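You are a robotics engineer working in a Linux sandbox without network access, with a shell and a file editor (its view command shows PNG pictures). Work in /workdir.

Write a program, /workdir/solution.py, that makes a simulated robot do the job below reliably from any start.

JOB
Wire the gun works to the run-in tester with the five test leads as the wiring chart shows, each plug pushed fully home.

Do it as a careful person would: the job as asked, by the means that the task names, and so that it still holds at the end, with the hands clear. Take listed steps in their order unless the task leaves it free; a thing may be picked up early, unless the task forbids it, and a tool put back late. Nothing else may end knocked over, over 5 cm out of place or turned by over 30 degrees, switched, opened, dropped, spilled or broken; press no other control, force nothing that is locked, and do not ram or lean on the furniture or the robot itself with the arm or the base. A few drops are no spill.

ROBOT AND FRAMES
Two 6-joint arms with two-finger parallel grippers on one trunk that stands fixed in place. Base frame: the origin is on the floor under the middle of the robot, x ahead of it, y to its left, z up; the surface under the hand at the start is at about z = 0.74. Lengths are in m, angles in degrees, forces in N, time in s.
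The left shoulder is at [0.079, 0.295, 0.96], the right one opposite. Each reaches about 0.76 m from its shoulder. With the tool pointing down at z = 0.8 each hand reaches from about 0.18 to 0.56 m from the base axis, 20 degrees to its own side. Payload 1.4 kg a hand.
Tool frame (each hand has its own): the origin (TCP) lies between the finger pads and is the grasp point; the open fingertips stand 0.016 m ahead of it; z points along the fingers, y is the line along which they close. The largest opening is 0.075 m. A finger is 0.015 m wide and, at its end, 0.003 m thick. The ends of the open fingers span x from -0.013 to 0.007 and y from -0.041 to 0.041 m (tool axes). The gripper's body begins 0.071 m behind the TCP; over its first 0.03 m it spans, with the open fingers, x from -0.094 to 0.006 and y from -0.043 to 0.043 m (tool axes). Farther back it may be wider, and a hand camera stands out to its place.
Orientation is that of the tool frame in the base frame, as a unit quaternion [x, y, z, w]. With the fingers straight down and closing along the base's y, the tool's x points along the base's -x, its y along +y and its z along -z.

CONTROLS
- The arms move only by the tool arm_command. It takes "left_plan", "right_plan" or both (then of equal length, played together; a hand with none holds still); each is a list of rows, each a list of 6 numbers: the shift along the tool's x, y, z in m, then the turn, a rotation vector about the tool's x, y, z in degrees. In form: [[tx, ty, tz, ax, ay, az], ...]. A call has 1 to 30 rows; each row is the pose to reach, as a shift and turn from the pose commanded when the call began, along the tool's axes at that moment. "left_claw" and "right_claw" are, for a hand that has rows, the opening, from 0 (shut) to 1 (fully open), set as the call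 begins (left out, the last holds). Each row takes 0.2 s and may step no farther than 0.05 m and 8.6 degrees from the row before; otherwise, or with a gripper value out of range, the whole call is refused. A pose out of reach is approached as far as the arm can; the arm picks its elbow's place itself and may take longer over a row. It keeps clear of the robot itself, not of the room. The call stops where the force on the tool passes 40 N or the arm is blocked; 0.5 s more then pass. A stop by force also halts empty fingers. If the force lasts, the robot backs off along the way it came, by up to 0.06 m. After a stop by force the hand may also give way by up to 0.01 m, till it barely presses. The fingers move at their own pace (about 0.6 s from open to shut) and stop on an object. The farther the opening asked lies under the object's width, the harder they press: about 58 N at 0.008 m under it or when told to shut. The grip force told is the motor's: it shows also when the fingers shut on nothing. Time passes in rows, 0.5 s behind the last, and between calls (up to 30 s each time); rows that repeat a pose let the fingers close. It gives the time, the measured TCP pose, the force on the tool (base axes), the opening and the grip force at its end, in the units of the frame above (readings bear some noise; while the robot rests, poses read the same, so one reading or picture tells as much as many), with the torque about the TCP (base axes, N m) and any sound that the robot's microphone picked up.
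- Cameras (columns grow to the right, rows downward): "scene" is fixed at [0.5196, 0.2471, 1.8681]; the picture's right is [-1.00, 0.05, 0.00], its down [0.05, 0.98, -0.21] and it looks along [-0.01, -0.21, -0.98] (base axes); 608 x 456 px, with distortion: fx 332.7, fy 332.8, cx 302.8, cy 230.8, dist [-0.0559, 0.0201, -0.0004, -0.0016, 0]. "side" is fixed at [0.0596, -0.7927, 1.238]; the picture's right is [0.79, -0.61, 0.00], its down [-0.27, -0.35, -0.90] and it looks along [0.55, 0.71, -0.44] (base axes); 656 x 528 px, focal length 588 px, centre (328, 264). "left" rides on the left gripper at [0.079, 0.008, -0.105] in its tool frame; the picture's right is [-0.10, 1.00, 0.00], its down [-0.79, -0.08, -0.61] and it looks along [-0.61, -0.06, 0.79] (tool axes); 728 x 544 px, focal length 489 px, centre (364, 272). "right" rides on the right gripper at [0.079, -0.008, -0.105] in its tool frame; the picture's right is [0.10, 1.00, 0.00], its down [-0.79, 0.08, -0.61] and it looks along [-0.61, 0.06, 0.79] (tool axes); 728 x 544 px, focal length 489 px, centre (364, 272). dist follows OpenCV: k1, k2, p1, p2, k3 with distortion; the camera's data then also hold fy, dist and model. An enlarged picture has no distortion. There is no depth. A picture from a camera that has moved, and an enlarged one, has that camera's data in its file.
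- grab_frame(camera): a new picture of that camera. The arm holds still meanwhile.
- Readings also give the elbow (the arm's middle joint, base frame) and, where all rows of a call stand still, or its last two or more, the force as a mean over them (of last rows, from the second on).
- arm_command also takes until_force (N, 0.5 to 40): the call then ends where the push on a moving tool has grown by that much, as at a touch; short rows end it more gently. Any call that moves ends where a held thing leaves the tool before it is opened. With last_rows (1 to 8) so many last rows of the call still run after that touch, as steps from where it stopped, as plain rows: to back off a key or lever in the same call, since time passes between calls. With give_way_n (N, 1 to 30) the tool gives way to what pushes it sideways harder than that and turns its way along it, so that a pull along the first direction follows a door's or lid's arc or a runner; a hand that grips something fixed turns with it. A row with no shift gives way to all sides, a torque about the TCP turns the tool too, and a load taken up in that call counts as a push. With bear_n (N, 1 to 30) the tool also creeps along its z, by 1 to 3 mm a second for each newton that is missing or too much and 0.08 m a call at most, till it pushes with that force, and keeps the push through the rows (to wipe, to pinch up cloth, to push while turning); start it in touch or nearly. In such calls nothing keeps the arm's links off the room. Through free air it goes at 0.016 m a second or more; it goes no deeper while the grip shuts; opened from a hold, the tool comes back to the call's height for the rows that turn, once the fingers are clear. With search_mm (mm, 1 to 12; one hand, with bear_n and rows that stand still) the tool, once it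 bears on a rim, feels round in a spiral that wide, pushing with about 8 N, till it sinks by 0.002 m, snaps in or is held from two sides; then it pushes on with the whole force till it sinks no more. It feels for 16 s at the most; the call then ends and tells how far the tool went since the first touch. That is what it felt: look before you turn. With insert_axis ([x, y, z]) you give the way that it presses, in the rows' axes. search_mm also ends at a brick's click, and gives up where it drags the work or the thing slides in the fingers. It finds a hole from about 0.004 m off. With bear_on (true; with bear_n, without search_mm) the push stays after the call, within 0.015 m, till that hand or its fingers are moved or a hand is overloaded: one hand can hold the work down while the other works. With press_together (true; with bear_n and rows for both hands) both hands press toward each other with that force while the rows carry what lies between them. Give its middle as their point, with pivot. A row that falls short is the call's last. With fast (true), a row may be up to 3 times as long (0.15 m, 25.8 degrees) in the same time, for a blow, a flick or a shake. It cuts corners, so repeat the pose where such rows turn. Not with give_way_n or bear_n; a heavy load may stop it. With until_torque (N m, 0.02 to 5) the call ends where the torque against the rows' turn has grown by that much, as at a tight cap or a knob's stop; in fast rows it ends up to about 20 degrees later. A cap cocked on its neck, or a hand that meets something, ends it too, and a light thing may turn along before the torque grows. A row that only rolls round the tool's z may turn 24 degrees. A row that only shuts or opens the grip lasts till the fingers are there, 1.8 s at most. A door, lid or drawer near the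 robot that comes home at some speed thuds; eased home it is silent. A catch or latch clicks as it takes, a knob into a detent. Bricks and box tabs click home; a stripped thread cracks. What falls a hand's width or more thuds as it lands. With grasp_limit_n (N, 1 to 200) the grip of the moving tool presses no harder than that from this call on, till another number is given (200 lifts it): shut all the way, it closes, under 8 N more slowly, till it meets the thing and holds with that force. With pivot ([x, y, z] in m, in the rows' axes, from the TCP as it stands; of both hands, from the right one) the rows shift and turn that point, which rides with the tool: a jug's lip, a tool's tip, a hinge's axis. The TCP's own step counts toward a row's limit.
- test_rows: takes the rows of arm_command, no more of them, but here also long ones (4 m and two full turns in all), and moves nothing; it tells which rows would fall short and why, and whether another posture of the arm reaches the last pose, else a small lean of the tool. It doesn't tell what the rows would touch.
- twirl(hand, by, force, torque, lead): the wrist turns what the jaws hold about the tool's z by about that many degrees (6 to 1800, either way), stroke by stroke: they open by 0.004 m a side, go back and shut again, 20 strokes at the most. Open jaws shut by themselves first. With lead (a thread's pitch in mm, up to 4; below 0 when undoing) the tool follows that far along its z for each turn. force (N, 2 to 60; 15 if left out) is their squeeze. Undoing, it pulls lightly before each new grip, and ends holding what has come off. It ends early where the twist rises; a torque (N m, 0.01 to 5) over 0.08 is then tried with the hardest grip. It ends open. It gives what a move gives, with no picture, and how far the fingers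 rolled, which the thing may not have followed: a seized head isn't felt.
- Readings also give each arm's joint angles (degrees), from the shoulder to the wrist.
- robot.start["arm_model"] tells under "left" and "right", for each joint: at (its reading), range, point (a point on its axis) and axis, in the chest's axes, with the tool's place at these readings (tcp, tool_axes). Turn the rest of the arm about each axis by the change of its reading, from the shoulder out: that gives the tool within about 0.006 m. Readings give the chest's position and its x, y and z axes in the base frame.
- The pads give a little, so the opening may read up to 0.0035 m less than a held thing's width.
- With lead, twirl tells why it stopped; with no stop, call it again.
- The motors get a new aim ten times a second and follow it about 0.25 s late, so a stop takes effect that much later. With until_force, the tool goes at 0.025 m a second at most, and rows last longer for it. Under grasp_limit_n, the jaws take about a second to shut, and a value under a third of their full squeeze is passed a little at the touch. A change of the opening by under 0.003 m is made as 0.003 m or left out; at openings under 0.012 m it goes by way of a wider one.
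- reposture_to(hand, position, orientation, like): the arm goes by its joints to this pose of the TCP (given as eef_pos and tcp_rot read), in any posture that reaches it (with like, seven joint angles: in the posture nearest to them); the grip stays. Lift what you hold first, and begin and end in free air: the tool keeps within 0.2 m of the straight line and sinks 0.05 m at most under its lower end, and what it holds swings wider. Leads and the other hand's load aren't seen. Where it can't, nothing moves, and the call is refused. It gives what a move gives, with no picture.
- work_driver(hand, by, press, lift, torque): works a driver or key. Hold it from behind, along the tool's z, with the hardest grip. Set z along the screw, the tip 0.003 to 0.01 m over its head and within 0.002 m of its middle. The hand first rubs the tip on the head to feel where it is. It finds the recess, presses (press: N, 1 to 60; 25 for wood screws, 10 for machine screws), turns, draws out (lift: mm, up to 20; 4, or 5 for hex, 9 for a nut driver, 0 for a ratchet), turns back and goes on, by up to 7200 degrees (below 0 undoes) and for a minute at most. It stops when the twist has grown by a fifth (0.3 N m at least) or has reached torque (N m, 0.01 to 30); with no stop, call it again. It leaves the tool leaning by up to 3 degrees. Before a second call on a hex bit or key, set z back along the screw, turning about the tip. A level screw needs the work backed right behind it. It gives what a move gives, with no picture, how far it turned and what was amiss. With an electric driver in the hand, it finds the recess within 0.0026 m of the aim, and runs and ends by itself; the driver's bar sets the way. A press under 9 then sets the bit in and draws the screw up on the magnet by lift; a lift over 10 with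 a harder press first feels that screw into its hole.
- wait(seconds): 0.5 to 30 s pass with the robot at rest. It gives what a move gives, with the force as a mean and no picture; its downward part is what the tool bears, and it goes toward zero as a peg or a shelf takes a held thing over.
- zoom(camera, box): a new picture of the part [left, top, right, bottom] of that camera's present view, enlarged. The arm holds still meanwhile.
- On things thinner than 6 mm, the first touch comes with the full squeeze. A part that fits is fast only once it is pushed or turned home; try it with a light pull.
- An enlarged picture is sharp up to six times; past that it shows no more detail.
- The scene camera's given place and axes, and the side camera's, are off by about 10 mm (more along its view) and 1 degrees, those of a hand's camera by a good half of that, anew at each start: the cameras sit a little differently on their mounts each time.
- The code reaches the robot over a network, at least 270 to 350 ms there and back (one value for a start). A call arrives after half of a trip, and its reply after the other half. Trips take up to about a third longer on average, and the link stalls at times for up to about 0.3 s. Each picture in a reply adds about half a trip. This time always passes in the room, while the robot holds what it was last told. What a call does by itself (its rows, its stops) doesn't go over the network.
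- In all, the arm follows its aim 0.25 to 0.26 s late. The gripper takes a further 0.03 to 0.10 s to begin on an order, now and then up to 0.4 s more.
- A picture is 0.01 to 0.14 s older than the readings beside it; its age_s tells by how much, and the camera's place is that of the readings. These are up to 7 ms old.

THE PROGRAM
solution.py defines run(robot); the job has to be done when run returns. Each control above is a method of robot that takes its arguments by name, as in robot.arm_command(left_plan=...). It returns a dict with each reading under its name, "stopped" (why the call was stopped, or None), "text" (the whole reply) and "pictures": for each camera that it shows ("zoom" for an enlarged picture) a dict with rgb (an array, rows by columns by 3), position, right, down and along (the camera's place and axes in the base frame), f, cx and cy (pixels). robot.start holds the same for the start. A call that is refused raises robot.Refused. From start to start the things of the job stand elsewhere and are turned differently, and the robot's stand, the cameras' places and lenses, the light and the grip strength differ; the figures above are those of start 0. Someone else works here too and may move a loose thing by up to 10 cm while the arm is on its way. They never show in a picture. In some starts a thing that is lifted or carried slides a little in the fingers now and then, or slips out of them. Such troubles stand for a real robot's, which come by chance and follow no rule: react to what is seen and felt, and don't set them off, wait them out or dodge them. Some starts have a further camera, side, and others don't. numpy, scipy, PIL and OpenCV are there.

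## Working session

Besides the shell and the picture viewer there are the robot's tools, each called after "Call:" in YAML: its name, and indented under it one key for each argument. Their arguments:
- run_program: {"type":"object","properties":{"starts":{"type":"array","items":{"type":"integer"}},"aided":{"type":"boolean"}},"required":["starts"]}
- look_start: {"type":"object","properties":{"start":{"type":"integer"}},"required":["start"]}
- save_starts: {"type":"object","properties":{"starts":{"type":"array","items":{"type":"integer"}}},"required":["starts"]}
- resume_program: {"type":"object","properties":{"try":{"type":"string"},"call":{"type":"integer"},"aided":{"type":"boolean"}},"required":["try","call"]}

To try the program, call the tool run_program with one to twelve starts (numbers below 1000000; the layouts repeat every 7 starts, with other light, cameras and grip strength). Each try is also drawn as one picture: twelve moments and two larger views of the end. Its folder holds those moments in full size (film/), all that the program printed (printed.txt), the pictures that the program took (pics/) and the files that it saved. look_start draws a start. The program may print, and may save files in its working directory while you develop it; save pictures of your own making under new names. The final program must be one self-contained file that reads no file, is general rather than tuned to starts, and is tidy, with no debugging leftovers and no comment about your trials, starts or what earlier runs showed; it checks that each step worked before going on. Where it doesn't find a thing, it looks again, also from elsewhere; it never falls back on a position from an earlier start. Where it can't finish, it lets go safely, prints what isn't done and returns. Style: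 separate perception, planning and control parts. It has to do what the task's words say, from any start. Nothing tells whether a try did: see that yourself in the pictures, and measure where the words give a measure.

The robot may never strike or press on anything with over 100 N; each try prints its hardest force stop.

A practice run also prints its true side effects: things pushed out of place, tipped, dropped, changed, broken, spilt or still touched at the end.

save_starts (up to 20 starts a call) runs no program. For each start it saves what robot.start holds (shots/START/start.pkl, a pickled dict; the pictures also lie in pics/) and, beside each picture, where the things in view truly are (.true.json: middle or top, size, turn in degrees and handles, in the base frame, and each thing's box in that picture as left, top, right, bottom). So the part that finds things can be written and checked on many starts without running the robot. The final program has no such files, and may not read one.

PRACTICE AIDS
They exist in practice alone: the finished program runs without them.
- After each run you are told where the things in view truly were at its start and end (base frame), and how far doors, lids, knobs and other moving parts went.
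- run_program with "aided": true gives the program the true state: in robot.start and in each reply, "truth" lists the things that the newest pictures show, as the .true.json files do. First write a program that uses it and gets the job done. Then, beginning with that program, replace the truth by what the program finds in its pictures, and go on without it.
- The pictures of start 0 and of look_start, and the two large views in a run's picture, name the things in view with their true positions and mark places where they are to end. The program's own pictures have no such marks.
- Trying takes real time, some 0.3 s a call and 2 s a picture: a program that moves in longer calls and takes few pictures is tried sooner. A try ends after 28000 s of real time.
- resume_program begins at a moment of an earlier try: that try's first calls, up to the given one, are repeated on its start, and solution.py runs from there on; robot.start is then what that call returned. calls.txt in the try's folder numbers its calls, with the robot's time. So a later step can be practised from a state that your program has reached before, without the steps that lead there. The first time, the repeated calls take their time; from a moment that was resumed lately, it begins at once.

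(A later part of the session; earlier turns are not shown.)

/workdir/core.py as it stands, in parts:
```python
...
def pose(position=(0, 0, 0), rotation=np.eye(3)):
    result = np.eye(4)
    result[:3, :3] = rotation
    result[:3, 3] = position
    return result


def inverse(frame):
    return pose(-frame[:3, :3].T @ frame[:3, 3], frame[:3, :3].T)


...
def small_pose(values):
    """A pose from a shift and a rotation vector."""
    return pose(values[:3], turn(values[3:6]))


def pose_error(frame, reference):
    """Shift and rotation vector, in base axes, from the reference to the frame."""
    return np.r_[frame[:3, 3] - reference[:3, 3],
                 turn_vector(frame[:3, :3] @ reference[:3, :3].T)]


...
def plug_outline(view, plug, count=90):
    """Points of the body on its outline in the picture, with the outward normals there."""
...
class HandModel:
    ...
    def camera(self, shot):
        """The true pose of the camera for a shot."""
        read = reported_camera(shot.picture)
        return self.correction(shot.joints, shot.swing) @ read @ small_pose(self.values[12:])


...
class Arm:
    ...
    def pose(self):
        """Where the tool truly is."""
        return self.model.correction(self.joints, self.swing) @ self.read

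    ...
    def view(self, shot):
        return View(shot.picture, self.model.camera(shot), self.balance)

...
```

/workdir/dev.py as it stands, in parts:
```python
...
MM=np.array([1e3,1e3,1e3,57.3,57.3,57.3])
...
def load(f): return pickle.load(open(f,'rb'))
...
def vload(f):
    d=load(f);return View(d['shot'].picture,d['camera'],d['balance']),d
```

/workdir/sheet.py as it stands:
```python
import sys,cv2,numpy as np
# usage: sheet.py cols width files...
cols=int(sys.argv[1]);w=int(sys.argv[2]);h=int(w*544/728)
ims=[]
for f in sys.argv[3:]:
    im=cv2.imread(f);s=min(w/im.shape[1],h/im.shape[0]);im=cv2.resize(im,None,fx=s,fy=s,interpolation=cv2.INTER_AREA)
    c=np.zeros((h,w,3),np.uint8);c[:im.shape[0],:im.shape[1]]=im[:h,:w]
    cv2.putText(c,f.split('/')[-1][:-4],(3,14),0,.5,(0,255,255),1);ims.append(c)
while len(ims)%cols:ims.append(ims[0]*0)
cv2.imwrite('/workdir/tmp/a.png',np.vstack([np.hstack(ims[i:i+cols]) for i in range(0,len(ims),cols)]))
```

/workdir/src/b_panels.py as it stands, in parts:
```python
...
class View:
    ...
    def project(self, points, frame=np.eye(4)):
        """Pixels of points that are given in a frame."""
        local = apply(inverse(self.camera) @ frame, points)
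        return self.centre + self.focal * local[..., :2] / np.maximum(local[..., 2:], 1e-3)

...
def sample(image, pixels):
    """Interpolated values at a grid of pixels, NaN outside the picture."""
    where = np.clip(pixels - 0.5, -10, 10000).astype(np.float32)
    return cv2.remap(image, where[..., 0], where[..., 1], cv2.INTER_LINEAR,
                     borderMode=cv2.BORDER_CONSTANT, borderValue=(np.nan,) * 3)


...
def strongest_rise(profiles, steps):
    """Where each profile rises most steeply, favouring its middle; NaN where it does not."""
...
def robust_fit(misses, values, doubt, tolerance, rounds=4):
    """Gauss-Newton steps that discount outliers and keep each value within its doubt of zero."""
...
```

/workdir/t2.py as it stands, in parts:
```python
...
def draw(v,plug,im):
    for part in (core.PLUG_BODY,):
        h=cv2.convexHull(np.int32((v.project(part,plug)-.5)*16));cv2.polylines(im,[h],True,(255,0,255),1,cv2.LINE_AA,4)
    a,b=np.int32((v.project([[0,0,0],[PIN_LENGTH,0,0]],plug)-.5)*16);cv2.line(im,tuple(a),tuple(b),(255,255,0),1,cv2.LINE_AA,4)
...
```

```bash
cd /workdir; cat src/h_arm.py src/i_survey.py dev.py ex.py
```

```text
# =============================================================================
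# Control: one arm
# =============================================================================


class Arm:
    """One arm: its readings, corrected by its model, and straight moves to true poses."""

    def __init__(self, robot, hand):
        start = robot.start
        chest = pose(start["chest position"],
                     Rotation.from_matrix(np.array(start["chest axes"]).T).as_matrix())
        self.robot, self.hand = robot, hand
        self.side = 1 if hand == "left" else -1
        self.kinematics = Kinematics(start["arm_model"][hand], chest)
        self.joints, self.swing = self.kinematics.home, 0.0
        self.note(start)
        self.commanded = self.read
        camera = reported_camera(start["pictures"][hand])
        self.model = HandModel(self.kinematics, inverse(self.read) @ camera)
        self.balance = np.ones(3)

    def note(self, reply):
        def reading(name):
            return np.array(reply[f"{self.hand}_{name}"], float)

        joints = reading("joint angles")[self.kinematics.used]
        self.swing = float(np.clip(self.swing + (joints[0] - self.joints[0]) / 0.25, -1, 1))
        self.joints = joints
        self.read = pose(reading("eef_pos"), Rotation.from_quat(reading("tcp_rot")).as_matrix())
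        self.gap = float(reading("finger_gap"))
        self.force = reading("wrist_force")

    @property
    def pose(self):
        """Where the tool truly is."""
        return self.model.correction(self.joints, self.swing) @ self.read

    def as_read(self, target):
        """What the readings will say with the tool truly at the target."""
        joints = self.kinematics.solve(target, self.joints)
        if joints is None:
            joints = self.kinematics.solve(target)
        return inverse(self.model.correction(self.joints if joints is None else joints)) @ target

    def play(self, commands, opening=None, **options):
        """Commands these poses one after another; False where the robot stopped on the way."""
        if opening is not None:
            options[f"{self.hand}_claw"] = float(np.clip(opening / FULL_OPENING, 0, 1))
        for first in range(0, len(commands), 20):
            part = commands[first:first + 20]
            steps = [inverse(self.commanded) @ command for command in part]
            rows = [np.r_[step[:3, 3], np.degrees(turn_vector(step[:3, :3]))].tolist() for step in steps]
            reply = self.robot.arm_command(**{f"{self.hand}_plan": rows}, **options)
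            self.note(reply)
            self.commanded = self.read if reply["stopped"] else part[-1]
            if reply["stopped"]:
                return False
        return True

    def line(self, start, end, speed):
        """Poses along a straight line that eases in and out, at most a speed's row apart."""
        angles = tool_angles(start[:3, :3])
        swing = tool_angles(end[:3, :3]) - angles
        shift = end[:3, 3] - start[:3, 3]
        rows = max(np.linalg.norm(shift) / (0.2 * speed), np.abs(swing).sum() / 8.0)
        pace = np.ones(int(np.ceil(rows)) + 1)
        pace[[0, -1]] = 0.5
        return [pose(start[:3, 3] + share * shift, tool_rotation(*(angles + share * swing)))
                for share in np.cumsum(pace) / pace.sum()]

    def move(self, *targets, speed=0.22, opening=None):
        """Goes through true poses in straight lines."""
        commands = [self.commanded]
        for target in targets:
            commands += self.line(commands[-1], self.as_read(target), speed)
        return self.play(commands[1:] + commands[-1:], opening)

    def nudge(self, change, speed=0.05, **options):
        """Shifts and turns the command by a change in base axes."""
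        target = pose(self.commanded[:3, 3] + change[:3], turn(change[3:]) @ self.commanded[:3, :3])
        return self.play(self.line(self.commanded, target, speed) + [target], **options)

    def settle(self, target, tolerance=0.001, rounds=4):
        """Works off what friction and sag leave between the tool and a target."""
        for _ in range(rounds):
            error = pose_error(target, self.pose)
            if np.linalg.norm(error[:3]) < tolerance or not self.nudge(error):
                break
        return np.linalg.norm(pose_error(target, self.pose)[:3])

    def set_fingers(self, opening):
        return self.play([self.commanded] * 2, opening)

    def shoot(self, box=None):
        if box is None:
            picture = self.robot.grab_frame(camera=self.hand)["pictures"][self.hand]
        else:
            picture = self.robot.zoom(camera=self.hand, box=[int(edge) for edge in box])["pictures"]["zoom"]
        return Shot(self.hand, picture, self.joints, self.swing, self.gap)

    def view(self, shot):
        return View(shot.picture, self.model.camera(shot), self.balance)

    def look(self, box=None):
        return self.view(self.shoot(box))

    def viewpoint(self, point, rotation, distance, row=140.0):
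        """The tool pose that has a point at this distance and row, midway across the picture."""
        sight = self.model.mount[:3, :3] @ unit(np.array([0.0, row - 272.0, 489.0]))
        return pose(point - rotation @ (self.model.mount[:3, 3] + distance * sight), rotation)

# =============================================================================
# Control: getting to know the bench
# =============================================================================

OWN_PANEL = {"left": "tester", "right": "gun works"}
OWN_VIEWS = ((0, 25, 0, 0.22), (0, 5, 0, 0.25), (50, 20, 0, 0.26), (50, 35, -20, 0.26), (0, 38, -20, 0.25),
             (-30, 30, 25, 0.27), (-65, 35, 0, 0.30), (-55, 15, 0, 0.27))
ACROSS_VIEWS = ((-45, 25, -5, 0.29), (-25, 30, -15, 0.26), (0, 30, -35, 0.25), (15, 10, -30, 0.27))


class Unfinished(Exception):
    """A step that cannot be carried through."""


def park(arm):
    arm.move(pose([0.28, arm.side * 0.40, 0.96], tool_rotation(0)))


def discover_panel(arm, kind):
    for x, y in ((0.40, 0.13), (0.33, 0.13), (0.40, 0.0), (0.40, 0.26), (0.40, -0.1), (0.30, 0.0)):
        arm.move(pose([x, arm.side * y, 0.93], tool_rotation(0, 25)), opening=FULL_OPENING)
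        shot = arm.shoot()
        arm.balance = colour_balance(shot.picture["rgb"])
        panel = locate_panel(arm.view(shot), kind)
        if panel is not None:
            return pose(panel[:3, 3], yawed(yaw_of(panel[:, 0])))
    raise Unfinished(f"the {kind} was not found")


def tour_panels(arm, panels):
    """Pictures of both panels from many postures, with the panels as the camera saw them."""
    shots, sightings = [], []
    for kind in sorted(panels, key=lambda kind: kind != OWN_PANEL[arm.hand]):
        for heading, tilt, lean, distance in OWN_VIEWS if kind == OWN_PANEL[arm.hand] else ACROSS_VIEWS:
            rotation = panels[kind][:3, :3] @ tool_rotation(arm.side * heading, tilt, arm.side * lean)
            target = arm.viewpoint(panels[kind][:3, 3], rotation, distance, row=130)
            if arm.kinematics.room(arm.kinematics.solve(target)) > 3:
                arm.move(target)
                shots.append((arm.shoot(), kind))
    arm.balance = np.median([colour_balance(shot.picture["rgb"]) for shot, _ in shots], axis=0)
    for shot, kind in shots:
        view = arm.view(shot)
        panel = sight_panel(view, kind, panels[kind])
        if panel is not None:
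            sightings.append((shot, kind, inverse(view.camera) @ panel))
    fingers = np.percentile([shot.picture["rgb"] for shot, _ in shots], 85, axis=0)
    fingertips = find_fingertips(View(dict(shots[0][0].picture, rgb=fingers), np.eye(4), 1.0))
    if len(sightings) < 5 or fingertips is None:
        raise Unfinished(f"the {arm.hand} camera could not be set against the panels")
    return sightings, (shots[0][0], fingertips)


def survey(arms):
    """Finds both panels and learns from them how each arm's readings are off."""
    panels, sightings, fingertips = {}, [], []
    park(arms["left"])
    for hand in ("right", "left"):
        panels[OWN_PANEL[hand]] = discover_panel(arms[hand], OWN_PANEL[hand])
        if hand == "right":
            park(arms[hand])
    for hand in HANDS:
        seen, tips = tour_panels(arms[hand], panels)
        sightings += seen
        fingertips.append(tips)
        park(arms[hand])
    calibrate({hand: arm.model for hand, arm in arms.items()}, panels, sightings, fingertips)
    return panels
"""Development harness: logs calls, stores shots, saves and restores state."""
import pickle,os,time,re,traceback
import core
from core import *
np.set_printoptions(precision=4,suppress=True,linewidth=200)
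MM=np.array([1e3,1e3,1e3,57.3,57.3,57.3])
_log=None
def log(*a):
    global _log
    if _log is None:_log=open('log.txt','w')
    print(*a,file=_log,flush=True)
def load(f): return pickle.load(open(f,'rb'))
class Rec:
    def __init__(s,r,start=None):
        s.r=r;s.start=start or r.start;s.Refused=r.Refused;s.n=0;s.last=r.start;s.pics=0
    def __getattr__(s,name):
        def call(**kw):
            s.n+=1;rep=getattr(s.r,name)(**kw)
            if 'time_s' in rep and 'left_eef_pos' in rep: s.last=rep
            if rep.get('truth'): s.truth=rep['truth']
            return rep
        return call
_play=Arm.play
def play(s,commands,opening=None,**o):
    ok=_play(s,commands,opening,**o);r=s.robot.last;P=s.pose;e=pose_error(s.read,commands[-1])*MM
    log(f"  c{s.robot.n} t={r['time_s']} {s.hand[0]} n={len(commands)} {P[:3,3]} {tool_angles(P[:3,:3]).round(1)} e={e.round(1)} F={s.force} gap={s.gap} g={r[s.hand+'_grip_force']} {o or ''}"+('' if ok and not o else ' || '+r['text'][:330].split('time_s')[0].replace('\n',' ')))
    return ok
Arm.play=play
_shoot=Arm.shoot
def shoot(s,box=None):
    shot=_shoot(s,box);k=s.robot.pics;s.robot.pics+=1
    pickle.dump(dict(shot=shot,camera=s.model.camera(shot),tool=s.pose,mount=s.model.mount,balance=s.balance,truth=getattr(s.robot,'truth',None)),open(f'p{k:03d}.pkl','wb'))
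    cv2.imwrite(f'p{k:03d}.jpg',shot.picture['rgb'][:,:,::-1]);log(f'  c{s.robot.n} picture {k}')
    return shot
Arm.shoot=shoot
def fixed(rec,cam,point=None,w=200):
    if point is None: p=rec.grab_frame(camera=cam)['pictures'][cam]
    else:
        p=rec.start['pictures'][cam];u,v=View(p,reported_camera(p),1).project(point);H,W=p['rgb'].shape[:2];h=w*H/W
        u=np.clip(u,w/2,W-w/2);v=np.clip(v,h/2,H-h/2);p=rec.zoom(camera=cam,box=[int(u-w/2),int(v-h/2),int(u+w/2),int(v+h/2)])['pictures']['zoom']
    k=rec.pics;rec.pics+=1;cv2.imwrite(f'p{k:03d}.jpg',p['rgb'][:,:,::-1]);log(f'  c{rec.n} picture {k} {cam}')
def save(name,rec,arms,**more):
    st={h:{k:v for k,v in vars(a).items() if k!='robot'} for h,a in arms.items()}
    pickle.dump((rec.n,rec.start,st,more),open(name+'.state','wb'));log(f'STATE {name} at call {rec.n}')
def restore(robot,f):
    n,start,st,more=load(f);rec=Rec(robot,start);rec.n=n;arms={}
    for h in HANDS:
        a=arms[h]=Arm.__new__(Arm);vars(a).update(st[h]);a.robot=rec
    return rec,arms,more
def vload(f):
    d=load(f);return View(d['shot'].picture,d['camera'],d['balance']),d
from dev import *
def box_corners(lo,hi): return np.array([[x,y,z] for x in(lo[0],hi[0]) for y in(lo[1],hi[1]) for z in(lo[2],hi[2])])
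def hidden(v,panels):
    rgb=cv2.GaussianBlur(v.rgb,(0,0),1)
    m=np.uint8((rgb.max(2)<60)&(np.ptp(rgb,axis=2)<14))
    for k,B in panels.items():
        c=box_corners((0,-.119,-.032),(.1 if k=='tester' else .03,.119,.035))
        if (apply(inverse(v.camera)@B,c)[:,2]>.02).all(): paint_hull(m,v.project(c,B))
    return m>0
def grip(reverse,tilt,front=None):
    t=np.radians(tilt);low=.015*np.cos(t)+.006*np.sin(t)
    return pose([-(front or (.014 if reverse else .027)),0,low-.0055],tool_rotation(180*reverse,tilt))
def bench(panels): return np.mean([B[2,3] for B in panels.values()])-.032
def pick(arm,panels,colour,guess,G):
    T=guess@G
    arm.move(shifted(T,[0,0,.055]),opening=.04)
    v=arm.look();r=find_plugs(v,colour,hidden(v,panels),bench(panels))
    s,P=min(r,key=lambda a:np.linalg.norm(a[1][:3,3]-guess[:3,3]));log('plug',s,P[:3,3],yaw_of(P[:,0]))
    T=P@G
    arm.move(shifted(T,[0,0,.02]),opening=.034);arm.settle(shifted(T,[0,0,.02]),.002,2)
    arm.look()
    arm.nudge(pose_error(T,arm.pose));arm.settle(T,.0012,3);arm.look()
    arm.set_fingers(0);arm.look()
    return P,inverse(arm.pose)@P
_move=Arm.move
def move(s,*T,**k):
    for t in T:
        r=s.kinematics.room(s.kinematics.solve(t))
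        if r<-2: raise Exception(f'unreachable {t[:3,3]} {tool_angles(t[:3,:3])} {r}')
    return _move(s,*T,**k)
Arm.move=move
def watch(R,point,h=70,t=30,d=.22):
    R.move(R.viewpoint(point,tool_rotation(h,t),d,100),opening=.075)
def zoom_at(R,point,w=240):
    u=View(dict(rgb=np.zeros(3),f=R.robot.start['pictures'][R.hand]['f'],cx=364,cy=272),R.pose@R.model.mount,1).project(point);h=w*544/728
    x=np.clip(u[0]-w/2,0,728-w);y=np.clip(u[1]-h/2,0,544-h);return R.look([x,y,x+w,y+h])
```

View /workdir/start0/pics/000_scene.png

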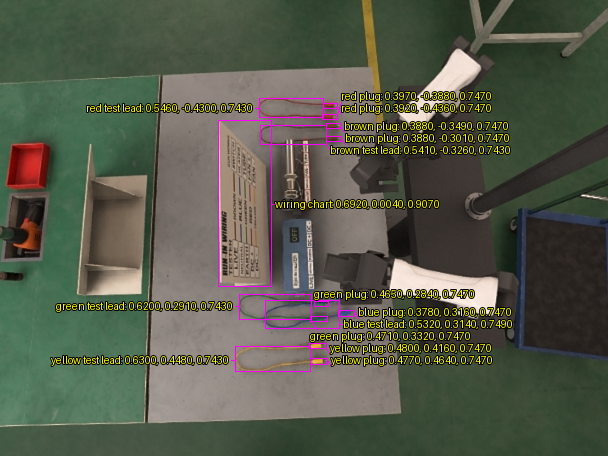

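```bash
cd /workdir; cat solution.py; ls runs runs/009_start0 runs/008_start0 | head -150; cat runs/008_start0/log.txt | tail -60
```

```text
import sys; sys.path.insert(0,'/workdir')
from ex import *
def run(robot):
    rec=Rec(robot);arms={h:Arm(rec,h) for h in HANDS};L,R=arms['left'],arms['right']
    park(R);D=[]
    def note(tag):
        r=rec.last;D.append(dict(tag=tag,cmd=L.commanded,read=L.read,q=L.joints,F=np.array(r.get('left_mean force',r['left_wrist_force'])),M=np.array(r['left_torque'])))
        pickle.dump((L.kinematics,D),open('data.pkl','wb'))
    def J():
        T,A,P=L.kinematics.chain(L.joints);return np.c_[np.cross(A,T[:3,3]-P),A].T
    L.move(pose([.39,.1,.81],tool_rotation(0,33)),opening=0);note('start')
    # all joints together: staircases
    for pattern in (np.ones(6),np.array([1,-1,1,-1,1,-1.])):
        for s in [1]*6+[-1]*9+[1]*3:
            L.nudge(J()@np.radians(s*pattern*np.array([.1,.1,.1,.25,.25,.25])));note('step')
    for d in (X,X,X,X,X,-X,-X,-X,-X,-X):
        L.nudge(np.r_[d*.003,0,0,0]);note('x')
    for h,t,l,x,y in ((0,30,0,.36,.1),(0,0,-30,.34,.08),(0,0,0,.36,.1)):
        L.move(pose([x,y,.78],tool_rotation(h,t,l)))
        for z in (.755,.745,.735,.725,.715,.73,.745):
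            L.move(pose([x,y,z],tool_rotation(h,t,l)),speed=.03);L.play([L.commanded]*3);note('press')
        L.move(pose([x,y,.79],tool_rotation(h,t,l)))
runs:
002_start0
003_start0
004_start0
005_start0
005_start3
005_start8
006_start0
006_start1
006_start2
006_start3
006_start4
006_start5
006_start6
007_start0
008_start0
009_start0
010_start0
010_start2
010_start3

runs/008_start0:
calls.txt
film
film.png
held.state
log.txt
p000.jpg
p000.pkl
p001.jpg
p001.pkl
p002.jpg
p002.pkl
p003.jpg
p003.pkl
p004.jpg
p005.jpg
p005.pkl
p006.jpg
p006.pkl
p007.jpg
p007.pkl
p008.jpg
p009.jpg
p009.pkl
p010.jpg
p010.pkl
p011.jpg
p011.pkl
p012.jpg
p012.pkl
p013.jpg
p013.pkl
p014.jpg
p014.pkl
p015.jpg
p015.pkl
p016.jpg
p016.pkl
p017.jpg
p017.pkl
p018.jpg
pics
printed.txt
solution.py
staged.state
standoff.state

runs/009_start0:
calls.txt
film
film.png
in.state
log.txt
p000.jpg
p000.pkl
p001.jpg
p001.pkl
p002.jpg
p002.pkl
p003.jpg
p003.pkl
p004.jpg
p004.pkl
p005.jpg
p005.pkl
p006.jpg
p006.pkl
p007.jpg
p007.pkl
p008.jpg
p008.pkl
p009.jpg
p009.pkl
pics
printed.txt
solution.py
  c57 t=96.4 l n=8 [0.3741 0.2749 0.814 ] [12.9 -0.4  0.1] e=[-3.4 -0.1  1.9 -0.   0.3 -0.2] F=[-2.   1.2  0.3] gap=0.0399 g=0.0 
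  c58 picture 0
plug 0.8773202254763453 [0.3638 0.2691 0.7475] -167.09310483507977
  c59 t=98.9 l n=3 [0.3777 0.2726 0.779 ] [12.8  0.   0.1] e=[ 0.5 -0.6  2.   0.  -0.  -0.2] F=[-1.9  1.2  0.7] gap=0.034 g=0.1 
  c60 t=100.4 l n=3 [0.3776 0.2726 0.7779] [12.8  0.   0.1] e=[ 0.7 -0.3  2.9  0.1  0.  -0.4] F=[-0.1 -0.3  0.3] gap=0.034 g=0.0 
  c61 picture 1
  c62 t=102.7 l n=5 [0.3761 0.2719 0.7555] [13.2  0.1 -0.1] e=[-0.5 -0.6  1.3  0.1 -0.1 -0.1] F=[-1.3  0.9  1.4] gap=0.034 g=0.1 
  c63 t=104.2 l n=3 [0.3768 0.2719 0.7559] [13.   0.1 -0.1] e=[-1.1 -0.8  0.3  0.1 -0.2  0. ] F=[-1.   0.   1.3] gap=0.034 g=0.2 
  c64 t=105.6 l n=3 [0.3782 0.2721 0.7565] [13.1  0.4 -0.1] e=[-0.3 -1.  -0.3  0.1 -0.6  0.2] F=[-1.6  1.1  0.7] gap=0.034 g=0.0 
  c65 picture 2
  c66 t=107.8 l n=2 [0.3778 0.2722 0.7569] [13.1  0.1 -0.1] e=[-0.7 -0.9  0.1  0.1 -0.3  0.2] F=[-1.8 -0.2  0.1] gap=0.0131 g=57.4 
  c67 picture 3
  c69 t=114.8 l n=24 [0.3537 0.1455 0.7756] [82.4 -0.1 -0.4] e=[ 1.4  0.5 -1.2 -0.4 -0.3  0. ] F=[-2.   1.2 -0.1] gap=0.0129 g=57.8 
  c70 picture 4 scene
  c71 t=117.0 l n=4 [0.3531 0.1447 0.7606] [82.4  0.1  0.3] e=[ 2.3  0.9  1.3 -0.3 -0.   0.2] F=[-2.9  0.3  2.9] gap=0.0129 g=57.9 
  c72 picture 5
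  c73 t=119.0 l n=2 [0.3522 0.144  0.7602] [82.2  0.3  0.3] e=[ 1.4  0.2  0.9 -0.1 -0.   0. ] F=[ 1.   0.  -0.2] gap=0.024 g=0.1 
  c74 picture 6
  c75 t=121.2 l n=4 [0.3508 0.1447 0.8178] [82.2  0.4  0.6] e=[-1.6 -0.2 -2.4  0.   0.3 -0.1] F=[ 0.1  0.3 -1.6] gap=0.024 g=0.0 
  c76 picture 7
  c77 picture 8 scene
plug 0.8814389748666637 [0.3489 0.1327 0.7475] -102.37428839862484
STATE staged at call 77
  c79 t=130.4 l n=31 [0.3533 0.1568 0.8136] [-102.8   33.1    0.1] e=[-1.2 -2.1  0.8 -0.2 -0.1 -0.3] F=[ 5.5  0.  -0.8] gap=0.0399 g=0.2 
  c80 picture 9
plug 0.833517202192589 [0.3507 0.1358 0.7475] -101.9792949101572
  c81 t=132.8 l n=3 [0.3563 0.1608 0.7793] [-102.1   33.2    0.1] e=[ 0.3 -1.2  1.6 -0.2 -0.1 -0.1] F=[-0.7 -0.9  1.1] gap=0.034 g=0.1 
  c82 t=134.3 l n=3 [0.3568 0.1625 0.7773] [-102.    33.    -0.1] e=[ 0.8 -0.9  1.1 -0.1 -0.1 -0.1] F=[-0.5  0.5  1.9] gap=0.034 g=0.0 
  c83 picture 10
  c84 t=136.5 l n=4 [0.3571 0.162  0.7592] [-101.9   33.1    0.2] e=[ 1.5 -1.2  2.3 -0.1 -0.3 -0.1] F=[ 0.4 -0.4  1. ] gap=0.034 g=0.1 
  c85 t=138.0 l n=3 [0.3561 0.1622 0.7577] [-102.    33.1   -0.1] e=[ 1.4 -1.   2.2 -0.1 -0.3 -0. ] F=[-0.2  0.1  1.3] gap=0.034 g=0.1 
  c86 picture 11
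  c87 t=140.0 l n=2 [0.3554 0.1625 0.7567] [-102.1   33.1   -0.4] e=[ 0.7 -0.7  1.1 -0.1  0.  -0.1] F=[-2.   0.8  0.5] gap=0.0129 g=58.3 
  c88 picture 12
in hand [[-0.8386 -0.0022 -0.5447 -0.0177]
 [ 0.0013  1.     -0.006   0.0011]
 [ 0.5447 -0.0058 -0.8386  0.0225]
 [ 0.      0.      0.      1.    ]]
  c89 t=142.2 l n=4 [0.3538 0.1627 0.8136] [-102.    33.1   -0.9] e=[-1.5 -0.  -3.1  0.1  0.5  0.1] F=[ 2.9  0.4 -2.5] gap=0.0129 g=57.7 
  c90 picture 13
STATE held at call 90
  c91 t=146.8 l n=16 [0.3917 0.0856 0.8222] [-0.1 33.  -0.2] e=[-0.9  0.9  0.4  0.1  0.  -0.4] F=[-1.7  1.4 -0.2] gap=0.0131 g=57.9 
  c92 picture 14
  c93 t=149.0 l n=4 [0.4172 0.0841 0.7825] [ 0.  32.7  0.1] e=[-2.6  0.5  0.7  0.4  0.3 -0. ] F=[-1.   0.3  2.5] gap=0.0131 g=58.5 
  c94 t=150.5 l n=3 [0.4197 0.0829 0.7816] [ 0.1 33.1 -0.3] e=[-3.2 -0.3  0.6  0.4  0.2  0. ] F=[-0.9  0.8  0.6] gap=0.0129 g=57.8 
  c95 picture 15
  c96 t=154.3 r n=15 [ 0.3963 -0.0639  0.8853] [53.5 22.4 -0.3] e=[ -37.6 -109.7   21.6   -6.5    3.6  -16.6] F=[-5.8 -4.6 -1.3] gap=0.075 g=0.1 
  c97 picture 16
  c98 picture 17
  c99 picture 18 scene
STATE standoff at call 99
```

```bash
cd /workdir; cat runs/009_start0/solution.py; cat runs/009_start0/log.txt; python3 sheet.py 2 728 runs/008_start0/p015.jpg runs/009_start0/p001.jpg runs/009_start0/p003.jpg runs/008_start0/p012.jpg
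```

```text
import sys; sys.path.insert(0,'/workdir')
from ex import *
def run(robot):
    rec,arms,m=restore(robot,'/workdir/runs/008_start0/standoff.state');panels=m['panels'];L,R=arms['left'],arms['right'];H=m['H']
    S=panels['tester']@pose(SOCKET_OFFSETS[3]*Y)
    R.move(shifted(R.pose,[0,-.02,0]))
    def z(): zoom_at(R,S[:3,3]+[-.02,0,0],200);zoom_at(L,apply(L.pose@H,PLUG_MIDDLE),160);log('   plug in socket frame',pose_error(L.pose@H,S)*MM)
    z()
    axis=(L.commanded[:3,:3].T@S[:3,0]).tolist()
    L.play([L.commanded]*3,bear_n=20,search_mm=5,insert_axis=axis);z()
    log(rec.last['text'])
    L.play([L.commanded]*3);z()
    save('in',rec,arms,panels=panels,H=H)
    L.set_fingers(.024);z()
    L.move(shifted(L.pose,[-.01,0,.03]));z()
  c100 t=158.0 r n=6 [ 0.3317 -0.1685  0.9248] [38.2 15.3 -1.9] e=[-64.6 -85.8  37.9  -5.9   3.8 -15.6] F=[ 0.8  1.3 -1.2] gap=0.075 g=0.0 
  c101 picture 0
  c102 picture 1
   plug in socket frame [-22.5632  -0.81    -0.106    0.0182  -0.1046   0.0661]
  c103 t=178.2 l n=3 [0.4328 0.0834 0.7678] [-3.2 18.1  3.1] e=[ 10.5   0.4 -14.6   4.4  14.9  -3.2] F=[-8.9 -0.5  3.4] gap=0.0129 g=58.3 {'bear_n': 20, 'search_mm': 5, 'insert_axis': [-0.817733241557284, -0.006117249611367688, 0.5755648746313562]} || 
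  c104 picture 2
  c105 picture 3
   plug in socket frame [-12.6307  -0.8692 -20.5284   3.8513  14.7842  -2.8683]
time_s: 178.2
left_eef_pos: [0.442, 0.0738, 0.774]
left_tcp_rot: [0.021, 0.984, 0.002, 0.175]
left_wrist_force: [-8.9, -0.5, 3.4]
left_mean force: [-11.1, 1.98, 2.04]
left_torque: [0.14, 0.14, -0.01]
left_finger_gap: 0.0129
left_grip_force: 58.3
left_joint angles: [31.9, 42.5, 0.0, 94.7, 25.5, 100.3, 27.9]
left_elbow: [0.2279, 0.1949, 1.1552]
right_eef_pos: [0.3377, -0.1699, 0.9285]
right_tcp_rot: [-0.313, 0.938, 0.019, 0.148]
right_wrist_force: [0.4, 0.3, 0.1]
right_mean force: [1.04, 0.84, 0.2]
right_torque: [0.05, 0.0, 0.02]
right_finger_gap: 0.075
right_grip_force: 0.0
right_joint angles: [26.7, 2.3, 0.0, 113.5, 47.0, 90.3, -10.2]
right_elbow: [0.087, -0.286, 1.2236]
left joints allow a turn about the tool's z of: [150.0, -90.0]
the left tool went since the first touch: [0.0037, -0.0016, -0.0048]
chest position: [-0.0002, 0.0, 0.9601]
chest axes: [[1.0, 0.0, 0.0002], [0.0, 1.0, 0.0], [-0.0002, 0.0, 1.0]]
  c106 t=180.7 l n=3 [0.4328 0.0834 0.7678] [-3.2 18.1  3.1] e=[ 10.5   0.4 -14.6   4.4  14.9  -3.2] F=[-9.2 -0.5  1.8] gap=0.0129 g=57.7 
  c107 picture 4
  c108 picture 5
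   plug in socket frame [-12.6307  -0.8692 -20.5284   3.8513  14.7842  -2.8683]
STATE in at call 108
  c109 t=183.0 l n=2 [0.4406 0.0809 0.7696] [-2.9 19.7  2.6] e=[ 18.4  -2.1 -12.4   3.8  13.3  -3. ] F=[-9.7 -0.7  1.3] gap=0.024 g=0.0 
  c110 picture 6
  c111 picture 7
   plug in socket frame [ -4.4018  -3.4289 -18.0779   3.2212  13.1892  -2.6787]
  c112 t=185.9 l n=5 [0.4467 0.0801 0.7957] [-4.6  5.7  5. ] e=[16.4  0.  -5.1  3.3 13.8 -1. ] F=[-14.7   4.9  -2.7] gap=0.024 g=0.1 
  c113 picture 8
  c114 picture 9
   plug in socket frame [-2.5762 -3.5076  2.6779  6.2828 27.0763 -3.5164]
```

View /workdir/tmp/a.png

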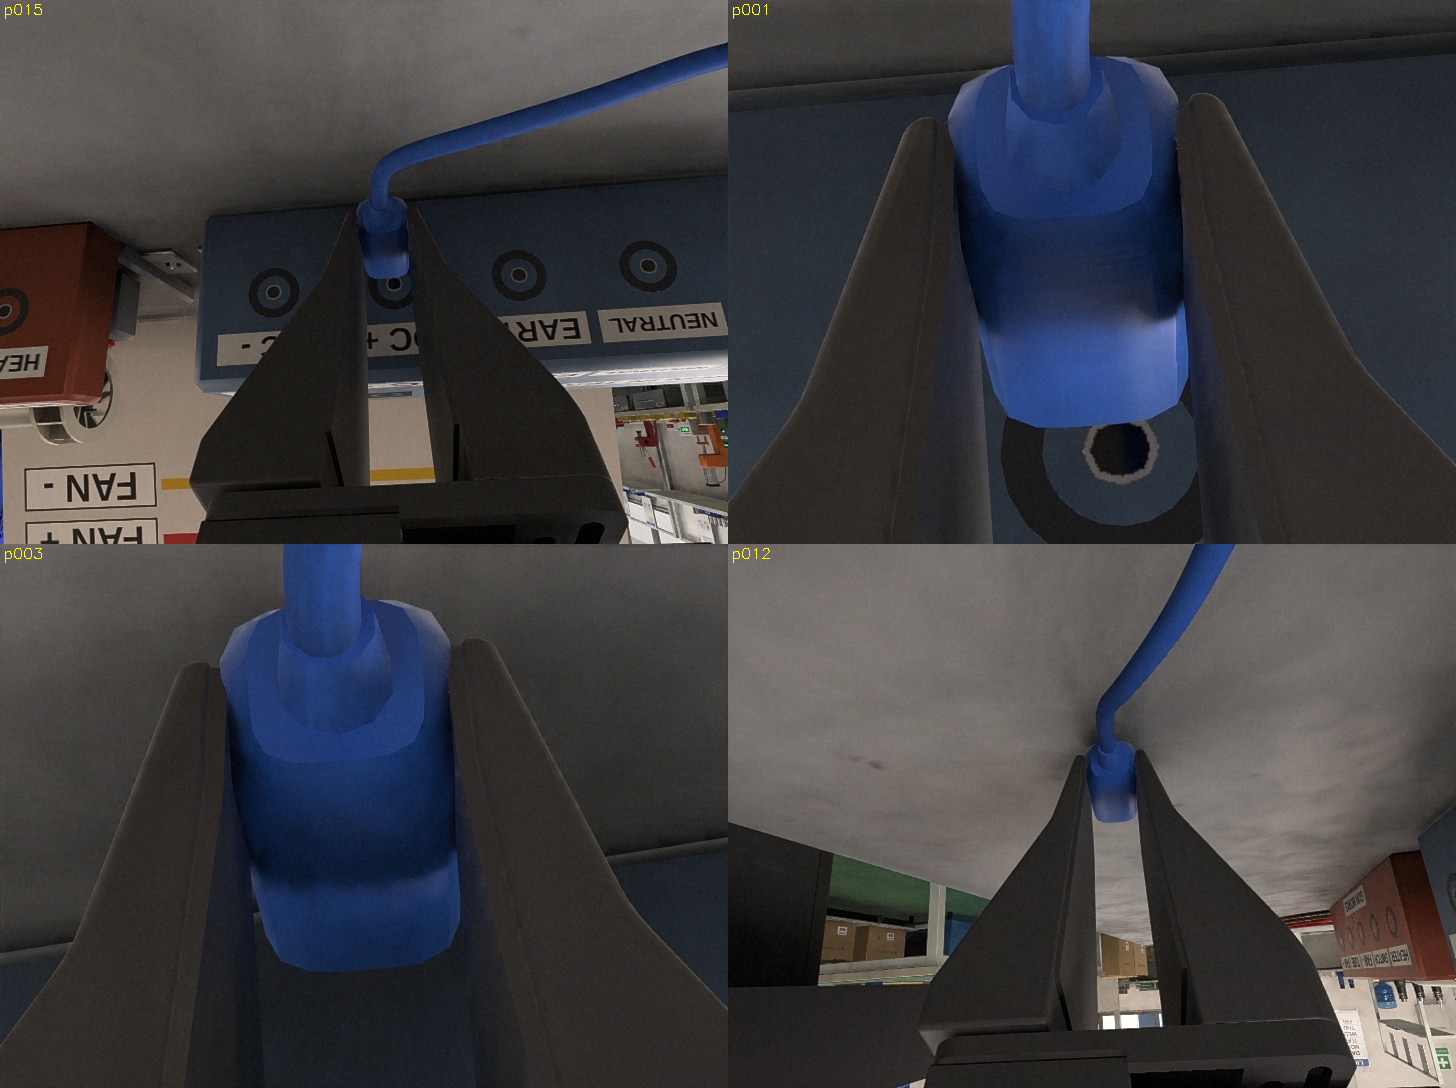

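```bash
cd /workdir; python3 sheet.py 2 728 runs/008_start0/p016.jpg runs/008_start0/p017.jpg runs/009_start0/p000.jpg runs/009_start0/p002.jpg; cat runs/008_start0/solution.py; cat t2.py
```

```text
import sys; sys.path.insert(0,'/workdir')
from ex import *
def run(robot):
    rec,arms,m=restore(robot,'/workdir/runs/006_start0/survey.state');panels=m['panels'];L,R=arms['left'],arms['right']
    z=bench(panels)+.007
    P,H=pick(L,panels,'blue',pose([.364,.271,z],yawed(193)),grip(1,0))
    up=np.array([0,0,.025]);Hi=inverse(H)
    L.move(shifted(L.pose,up),pose([.27,.30,z+.025],yawed(-140))@Hi,pose([.275,.26,z+.025],yawed(-85))@Hi,pose([.35,.13,z+.02],yawed(-98))@Hi,speed=.15)
    fixed(rec,'scene',[.45,.3,.75],220)
    Q=pose([.35,.13,z],yawed(-98));T=Q@Hi
    L.nudge(pose_error(shifted(T,[0,0,.001]),L.pose));L.look()
    L.set_fingers(.024);L.look()
    L.move(shifted(L.pose,[0,0,.06]));v=L.look();fixed(rec,'scene',[.45,.3,.75],220)
    r=find_plugs(v,'blue',hidden(v,panels),bench(panels));s,Q=min(r,key=lambda a:np.linalg.norm(a[1][:3,3]-Q[:3,3]));log('plug',s,Q[:3,3],yaw_of(Q[:,0]))
    save('staged',rec,arms,panels=panels)
    P,H=pick(L,panels,'blue',Q,grip(0,33))
    log('in hand',H)
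    L.move(shifted(L.pose,[0,0,.06]));L.look()
    save('held',rec,arms,panels=panels,H=H)
    S=panels['tester']@pose(SOCKET_OFFSETS[3]*Y)
    L.move(S@pose([-.05,0,.04])@inverse(H));L.look()
    T=S@pose([-.022,0,0])@inverse(H)
    L.move(T);L.settle(T);L.look()
    watch(R,S[:3,3]+[-.02,0,0]);R.look();zoom_at(R,S[:3,3]+[-.025,0,0])
    fixed(rec,'scene',[.45,.2,.75],250)
    save('standoff',rec,arms,panels=panels,H=H)
from ex import *
def draw(v,plug,im):
    for part in (core.PLUG_BODY,):
        h=cv2.convexHull(np.int32((v.project(part,plug)-.5)*16));cv2.polylines(im,[h],True,(255,0,255),1,cv2.LINE_AA,4)
    a,b=np.int32((v.project([[0,0,0],[PIN_LENGTH,0,0]],plug)-.5)*16);cv2.line(im,tuple(a),tuple(b),(255,255,0),1,cv2.LINE_AA,4)
def fingers(v):
    rgb=cv2.GaussianBlur(v.rgb,(0,0),1);return (rgb.max(2)<60)&(np.ptp(rgb,axis=2)<14)
def up(v,d,c,s=4,w=180):
    x,y=np.int32(c-[w/2,w*.375]);x=max(x,0);y=max(y,0);p=d['shot'].picture
    im=cv2.resize(p['rgb'][y:y+int(w*.75),x:x+w,::-1],None,fx=s,fy=s,interpolation=cv2.INTER_CUBIC);im=np.uint8(255*(im/255)**.7)
    return View(dict(rgb=np.zeros(3),f=p['f']*s,cx=(p['cx']-x)*s,cy=(p['cy']-y)*s),v.camera,1),im.copy()
if __name__=='__main__':
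    _,_,_,m=load('runs/008_start0/standoff.state');H=m['H'];panels=m['panels']
    for k,i in enumerate((11,12,13,14,15)):
        v,d=vload(f'runs/008_start0/p{i:03d}.pkl')
        P,sh=fit_plug([(v,fingers(v))],'blue',d['tool']@H,(.003,.0007,.003,.02,.08,.015))
        print(i,round(sh,2),pose_error(inverse(d['tool']@H)@P,np.eye(4))*MM)
        v2,im=up(v,d,v.project(PLUG_MIDDLE,P));draw(v2,P,im);cv2.imwrite(f'tmp/d{k}.png',im)
        if i>13:
            B,n=fit_panel(v,'tester',panels['tester'],.003,.02);print('panel',n,pose_error(B,panels['tester'])*MM)
    S=B@pose(SOCKET_OFFSETS[3]*Y);Q=inverse(S)@P;print('tip',apply(Q,[.014,0,0])*1e3)
    v,d=vload('runs/008_start0/p016.pkl');B,n=fit_panel(v,'tester',panels['tester'],.003,.02);print('panel',n,pose_error(B,panels['tester'])*MM)
    v,d=vload('runs/008_start0/p017.pkl');B,n=fit_panel(v,'tester',B,.003,.02);print('panel',n,pose_error(B,panels['tester'])*MM)
    im=np.uint8(255*(d['shot'].picture['rgb'][:,:,::-1]/255)**.6).copy();draw(v,B@pose(SOCKET_OFFSETS[3]*Y)@Q,im);cv2.imwrite('tmp/d5.png',im)
```

View /workdir/tmp/a.png

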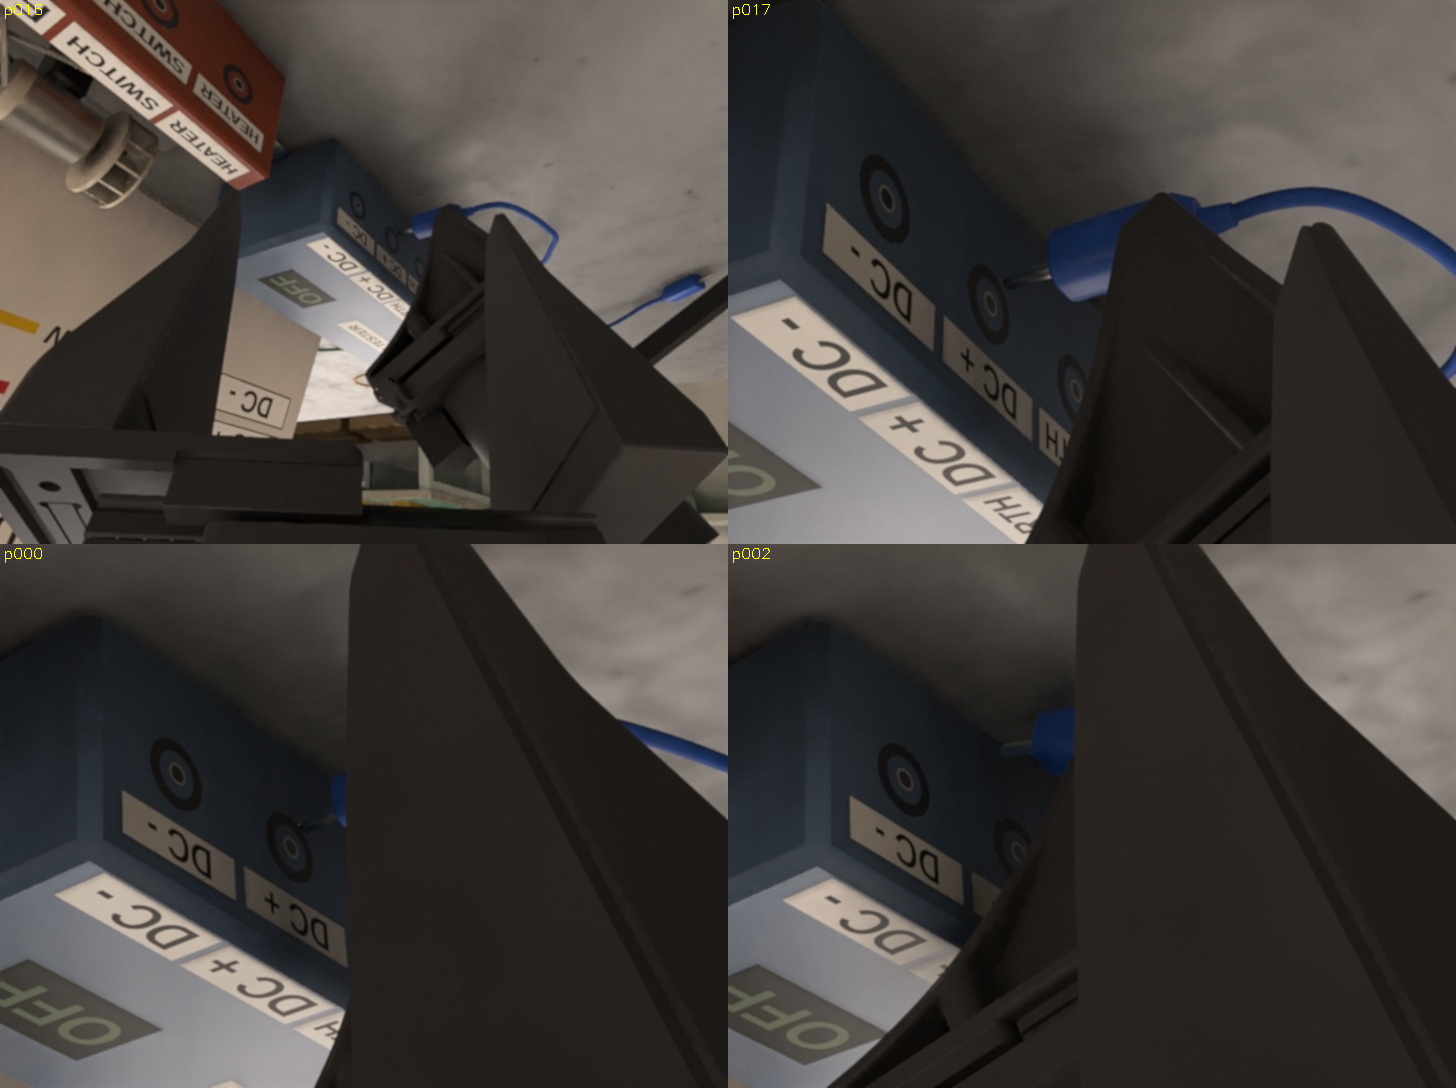

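```bash
cd /workdir; export OMP_NUM_THREADS=1; cat > hold.py <<'EOF'
from ex import *
def held_edges(view,plug,reach):
    points,normals=plug_outline(view,plug)
    scale=view.focal/np.linalg.norm(plug[:3,3]-view.camera[:3,3])
    steps=np.linspace(-reach,reach,41)*scale
    pixels=view.project(points,plug)
    rgb=cv2.GaussianBlur(np.sqrt(view.rgb),(0,0),max(0.7,0.00012*scale))
    prof=sample(rgb,pixels[:,None]+steps[:,None]*normals[:,None])
    slope=np.linalg.norm(np.nan_to_num(np.gradient(prof,axis=1)),axis=2)
    rise=strongest_rise(np.cumsum(slope,axis=1),steps)-0.5*(steps[1]-steps[0])*0
    found=pixels+np.nan_to_num(rise)[:,None]*normals
    return points,found,normals,np.isfinite(rise),scale
def fit_held(view,guess,doubt=(.002,.0007,.002,.02,.05,.015),reaches=(.002,.001,.0006)):
    change=np.zeros(6)
    for reach in reaches:
        points,found,normals,good,scale=held_edges(view,guess@small_pose(change),reach)
        def misses(v): return (((view.project(points,guess@small_pose(v))-found)*normals).sum(1)/(.00015*scale))[good]
        change=robust_fit(misses,change,np.array(doubt),1.5)
    return guess@small_pose(change),(np.abs(misses(change))<2).mean(),found[good]
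if __name__=='__main__':
    from t2 import draw
    _,_,_,m=load('runs/008_start0/standoff.state');H=m['H']
    for k,f in enumerate(('runs/009_start0/p001.pkl','runs/009_start0/p003.pkl')):
        v,d=vload(f);g=d['tool']@H@pose([.003,-.001,-.002])
        P,sh,found=fit_held(v,g);print(sh,pose_error(inverse(d['tool']@H)@P,np.eye(4))*MM)
        im=np.uint8(255*(d['shot'].picture['rgb'][:,:,::-1]/255)**.7).copy();draw(v,P,im)
        for p in found: cv2.circle(im,tuple(np.int32(p)),2,(0,255,0),-1)
        cv2.imwrite(f'tmp/d{k}.png',im)
EOF
python3 hold.py; python3 sheet.py 2 900 tmp/d0.png tmp/d1.png
```

```text
0.8555555555555555 [ 5.4373 -0.9454 -2.4792  0.4468 -4.32    0.201 ]
0.9 [ 5.488  -1.1022 -2.8759 -0.2333 -3.494   0.13  ]
```

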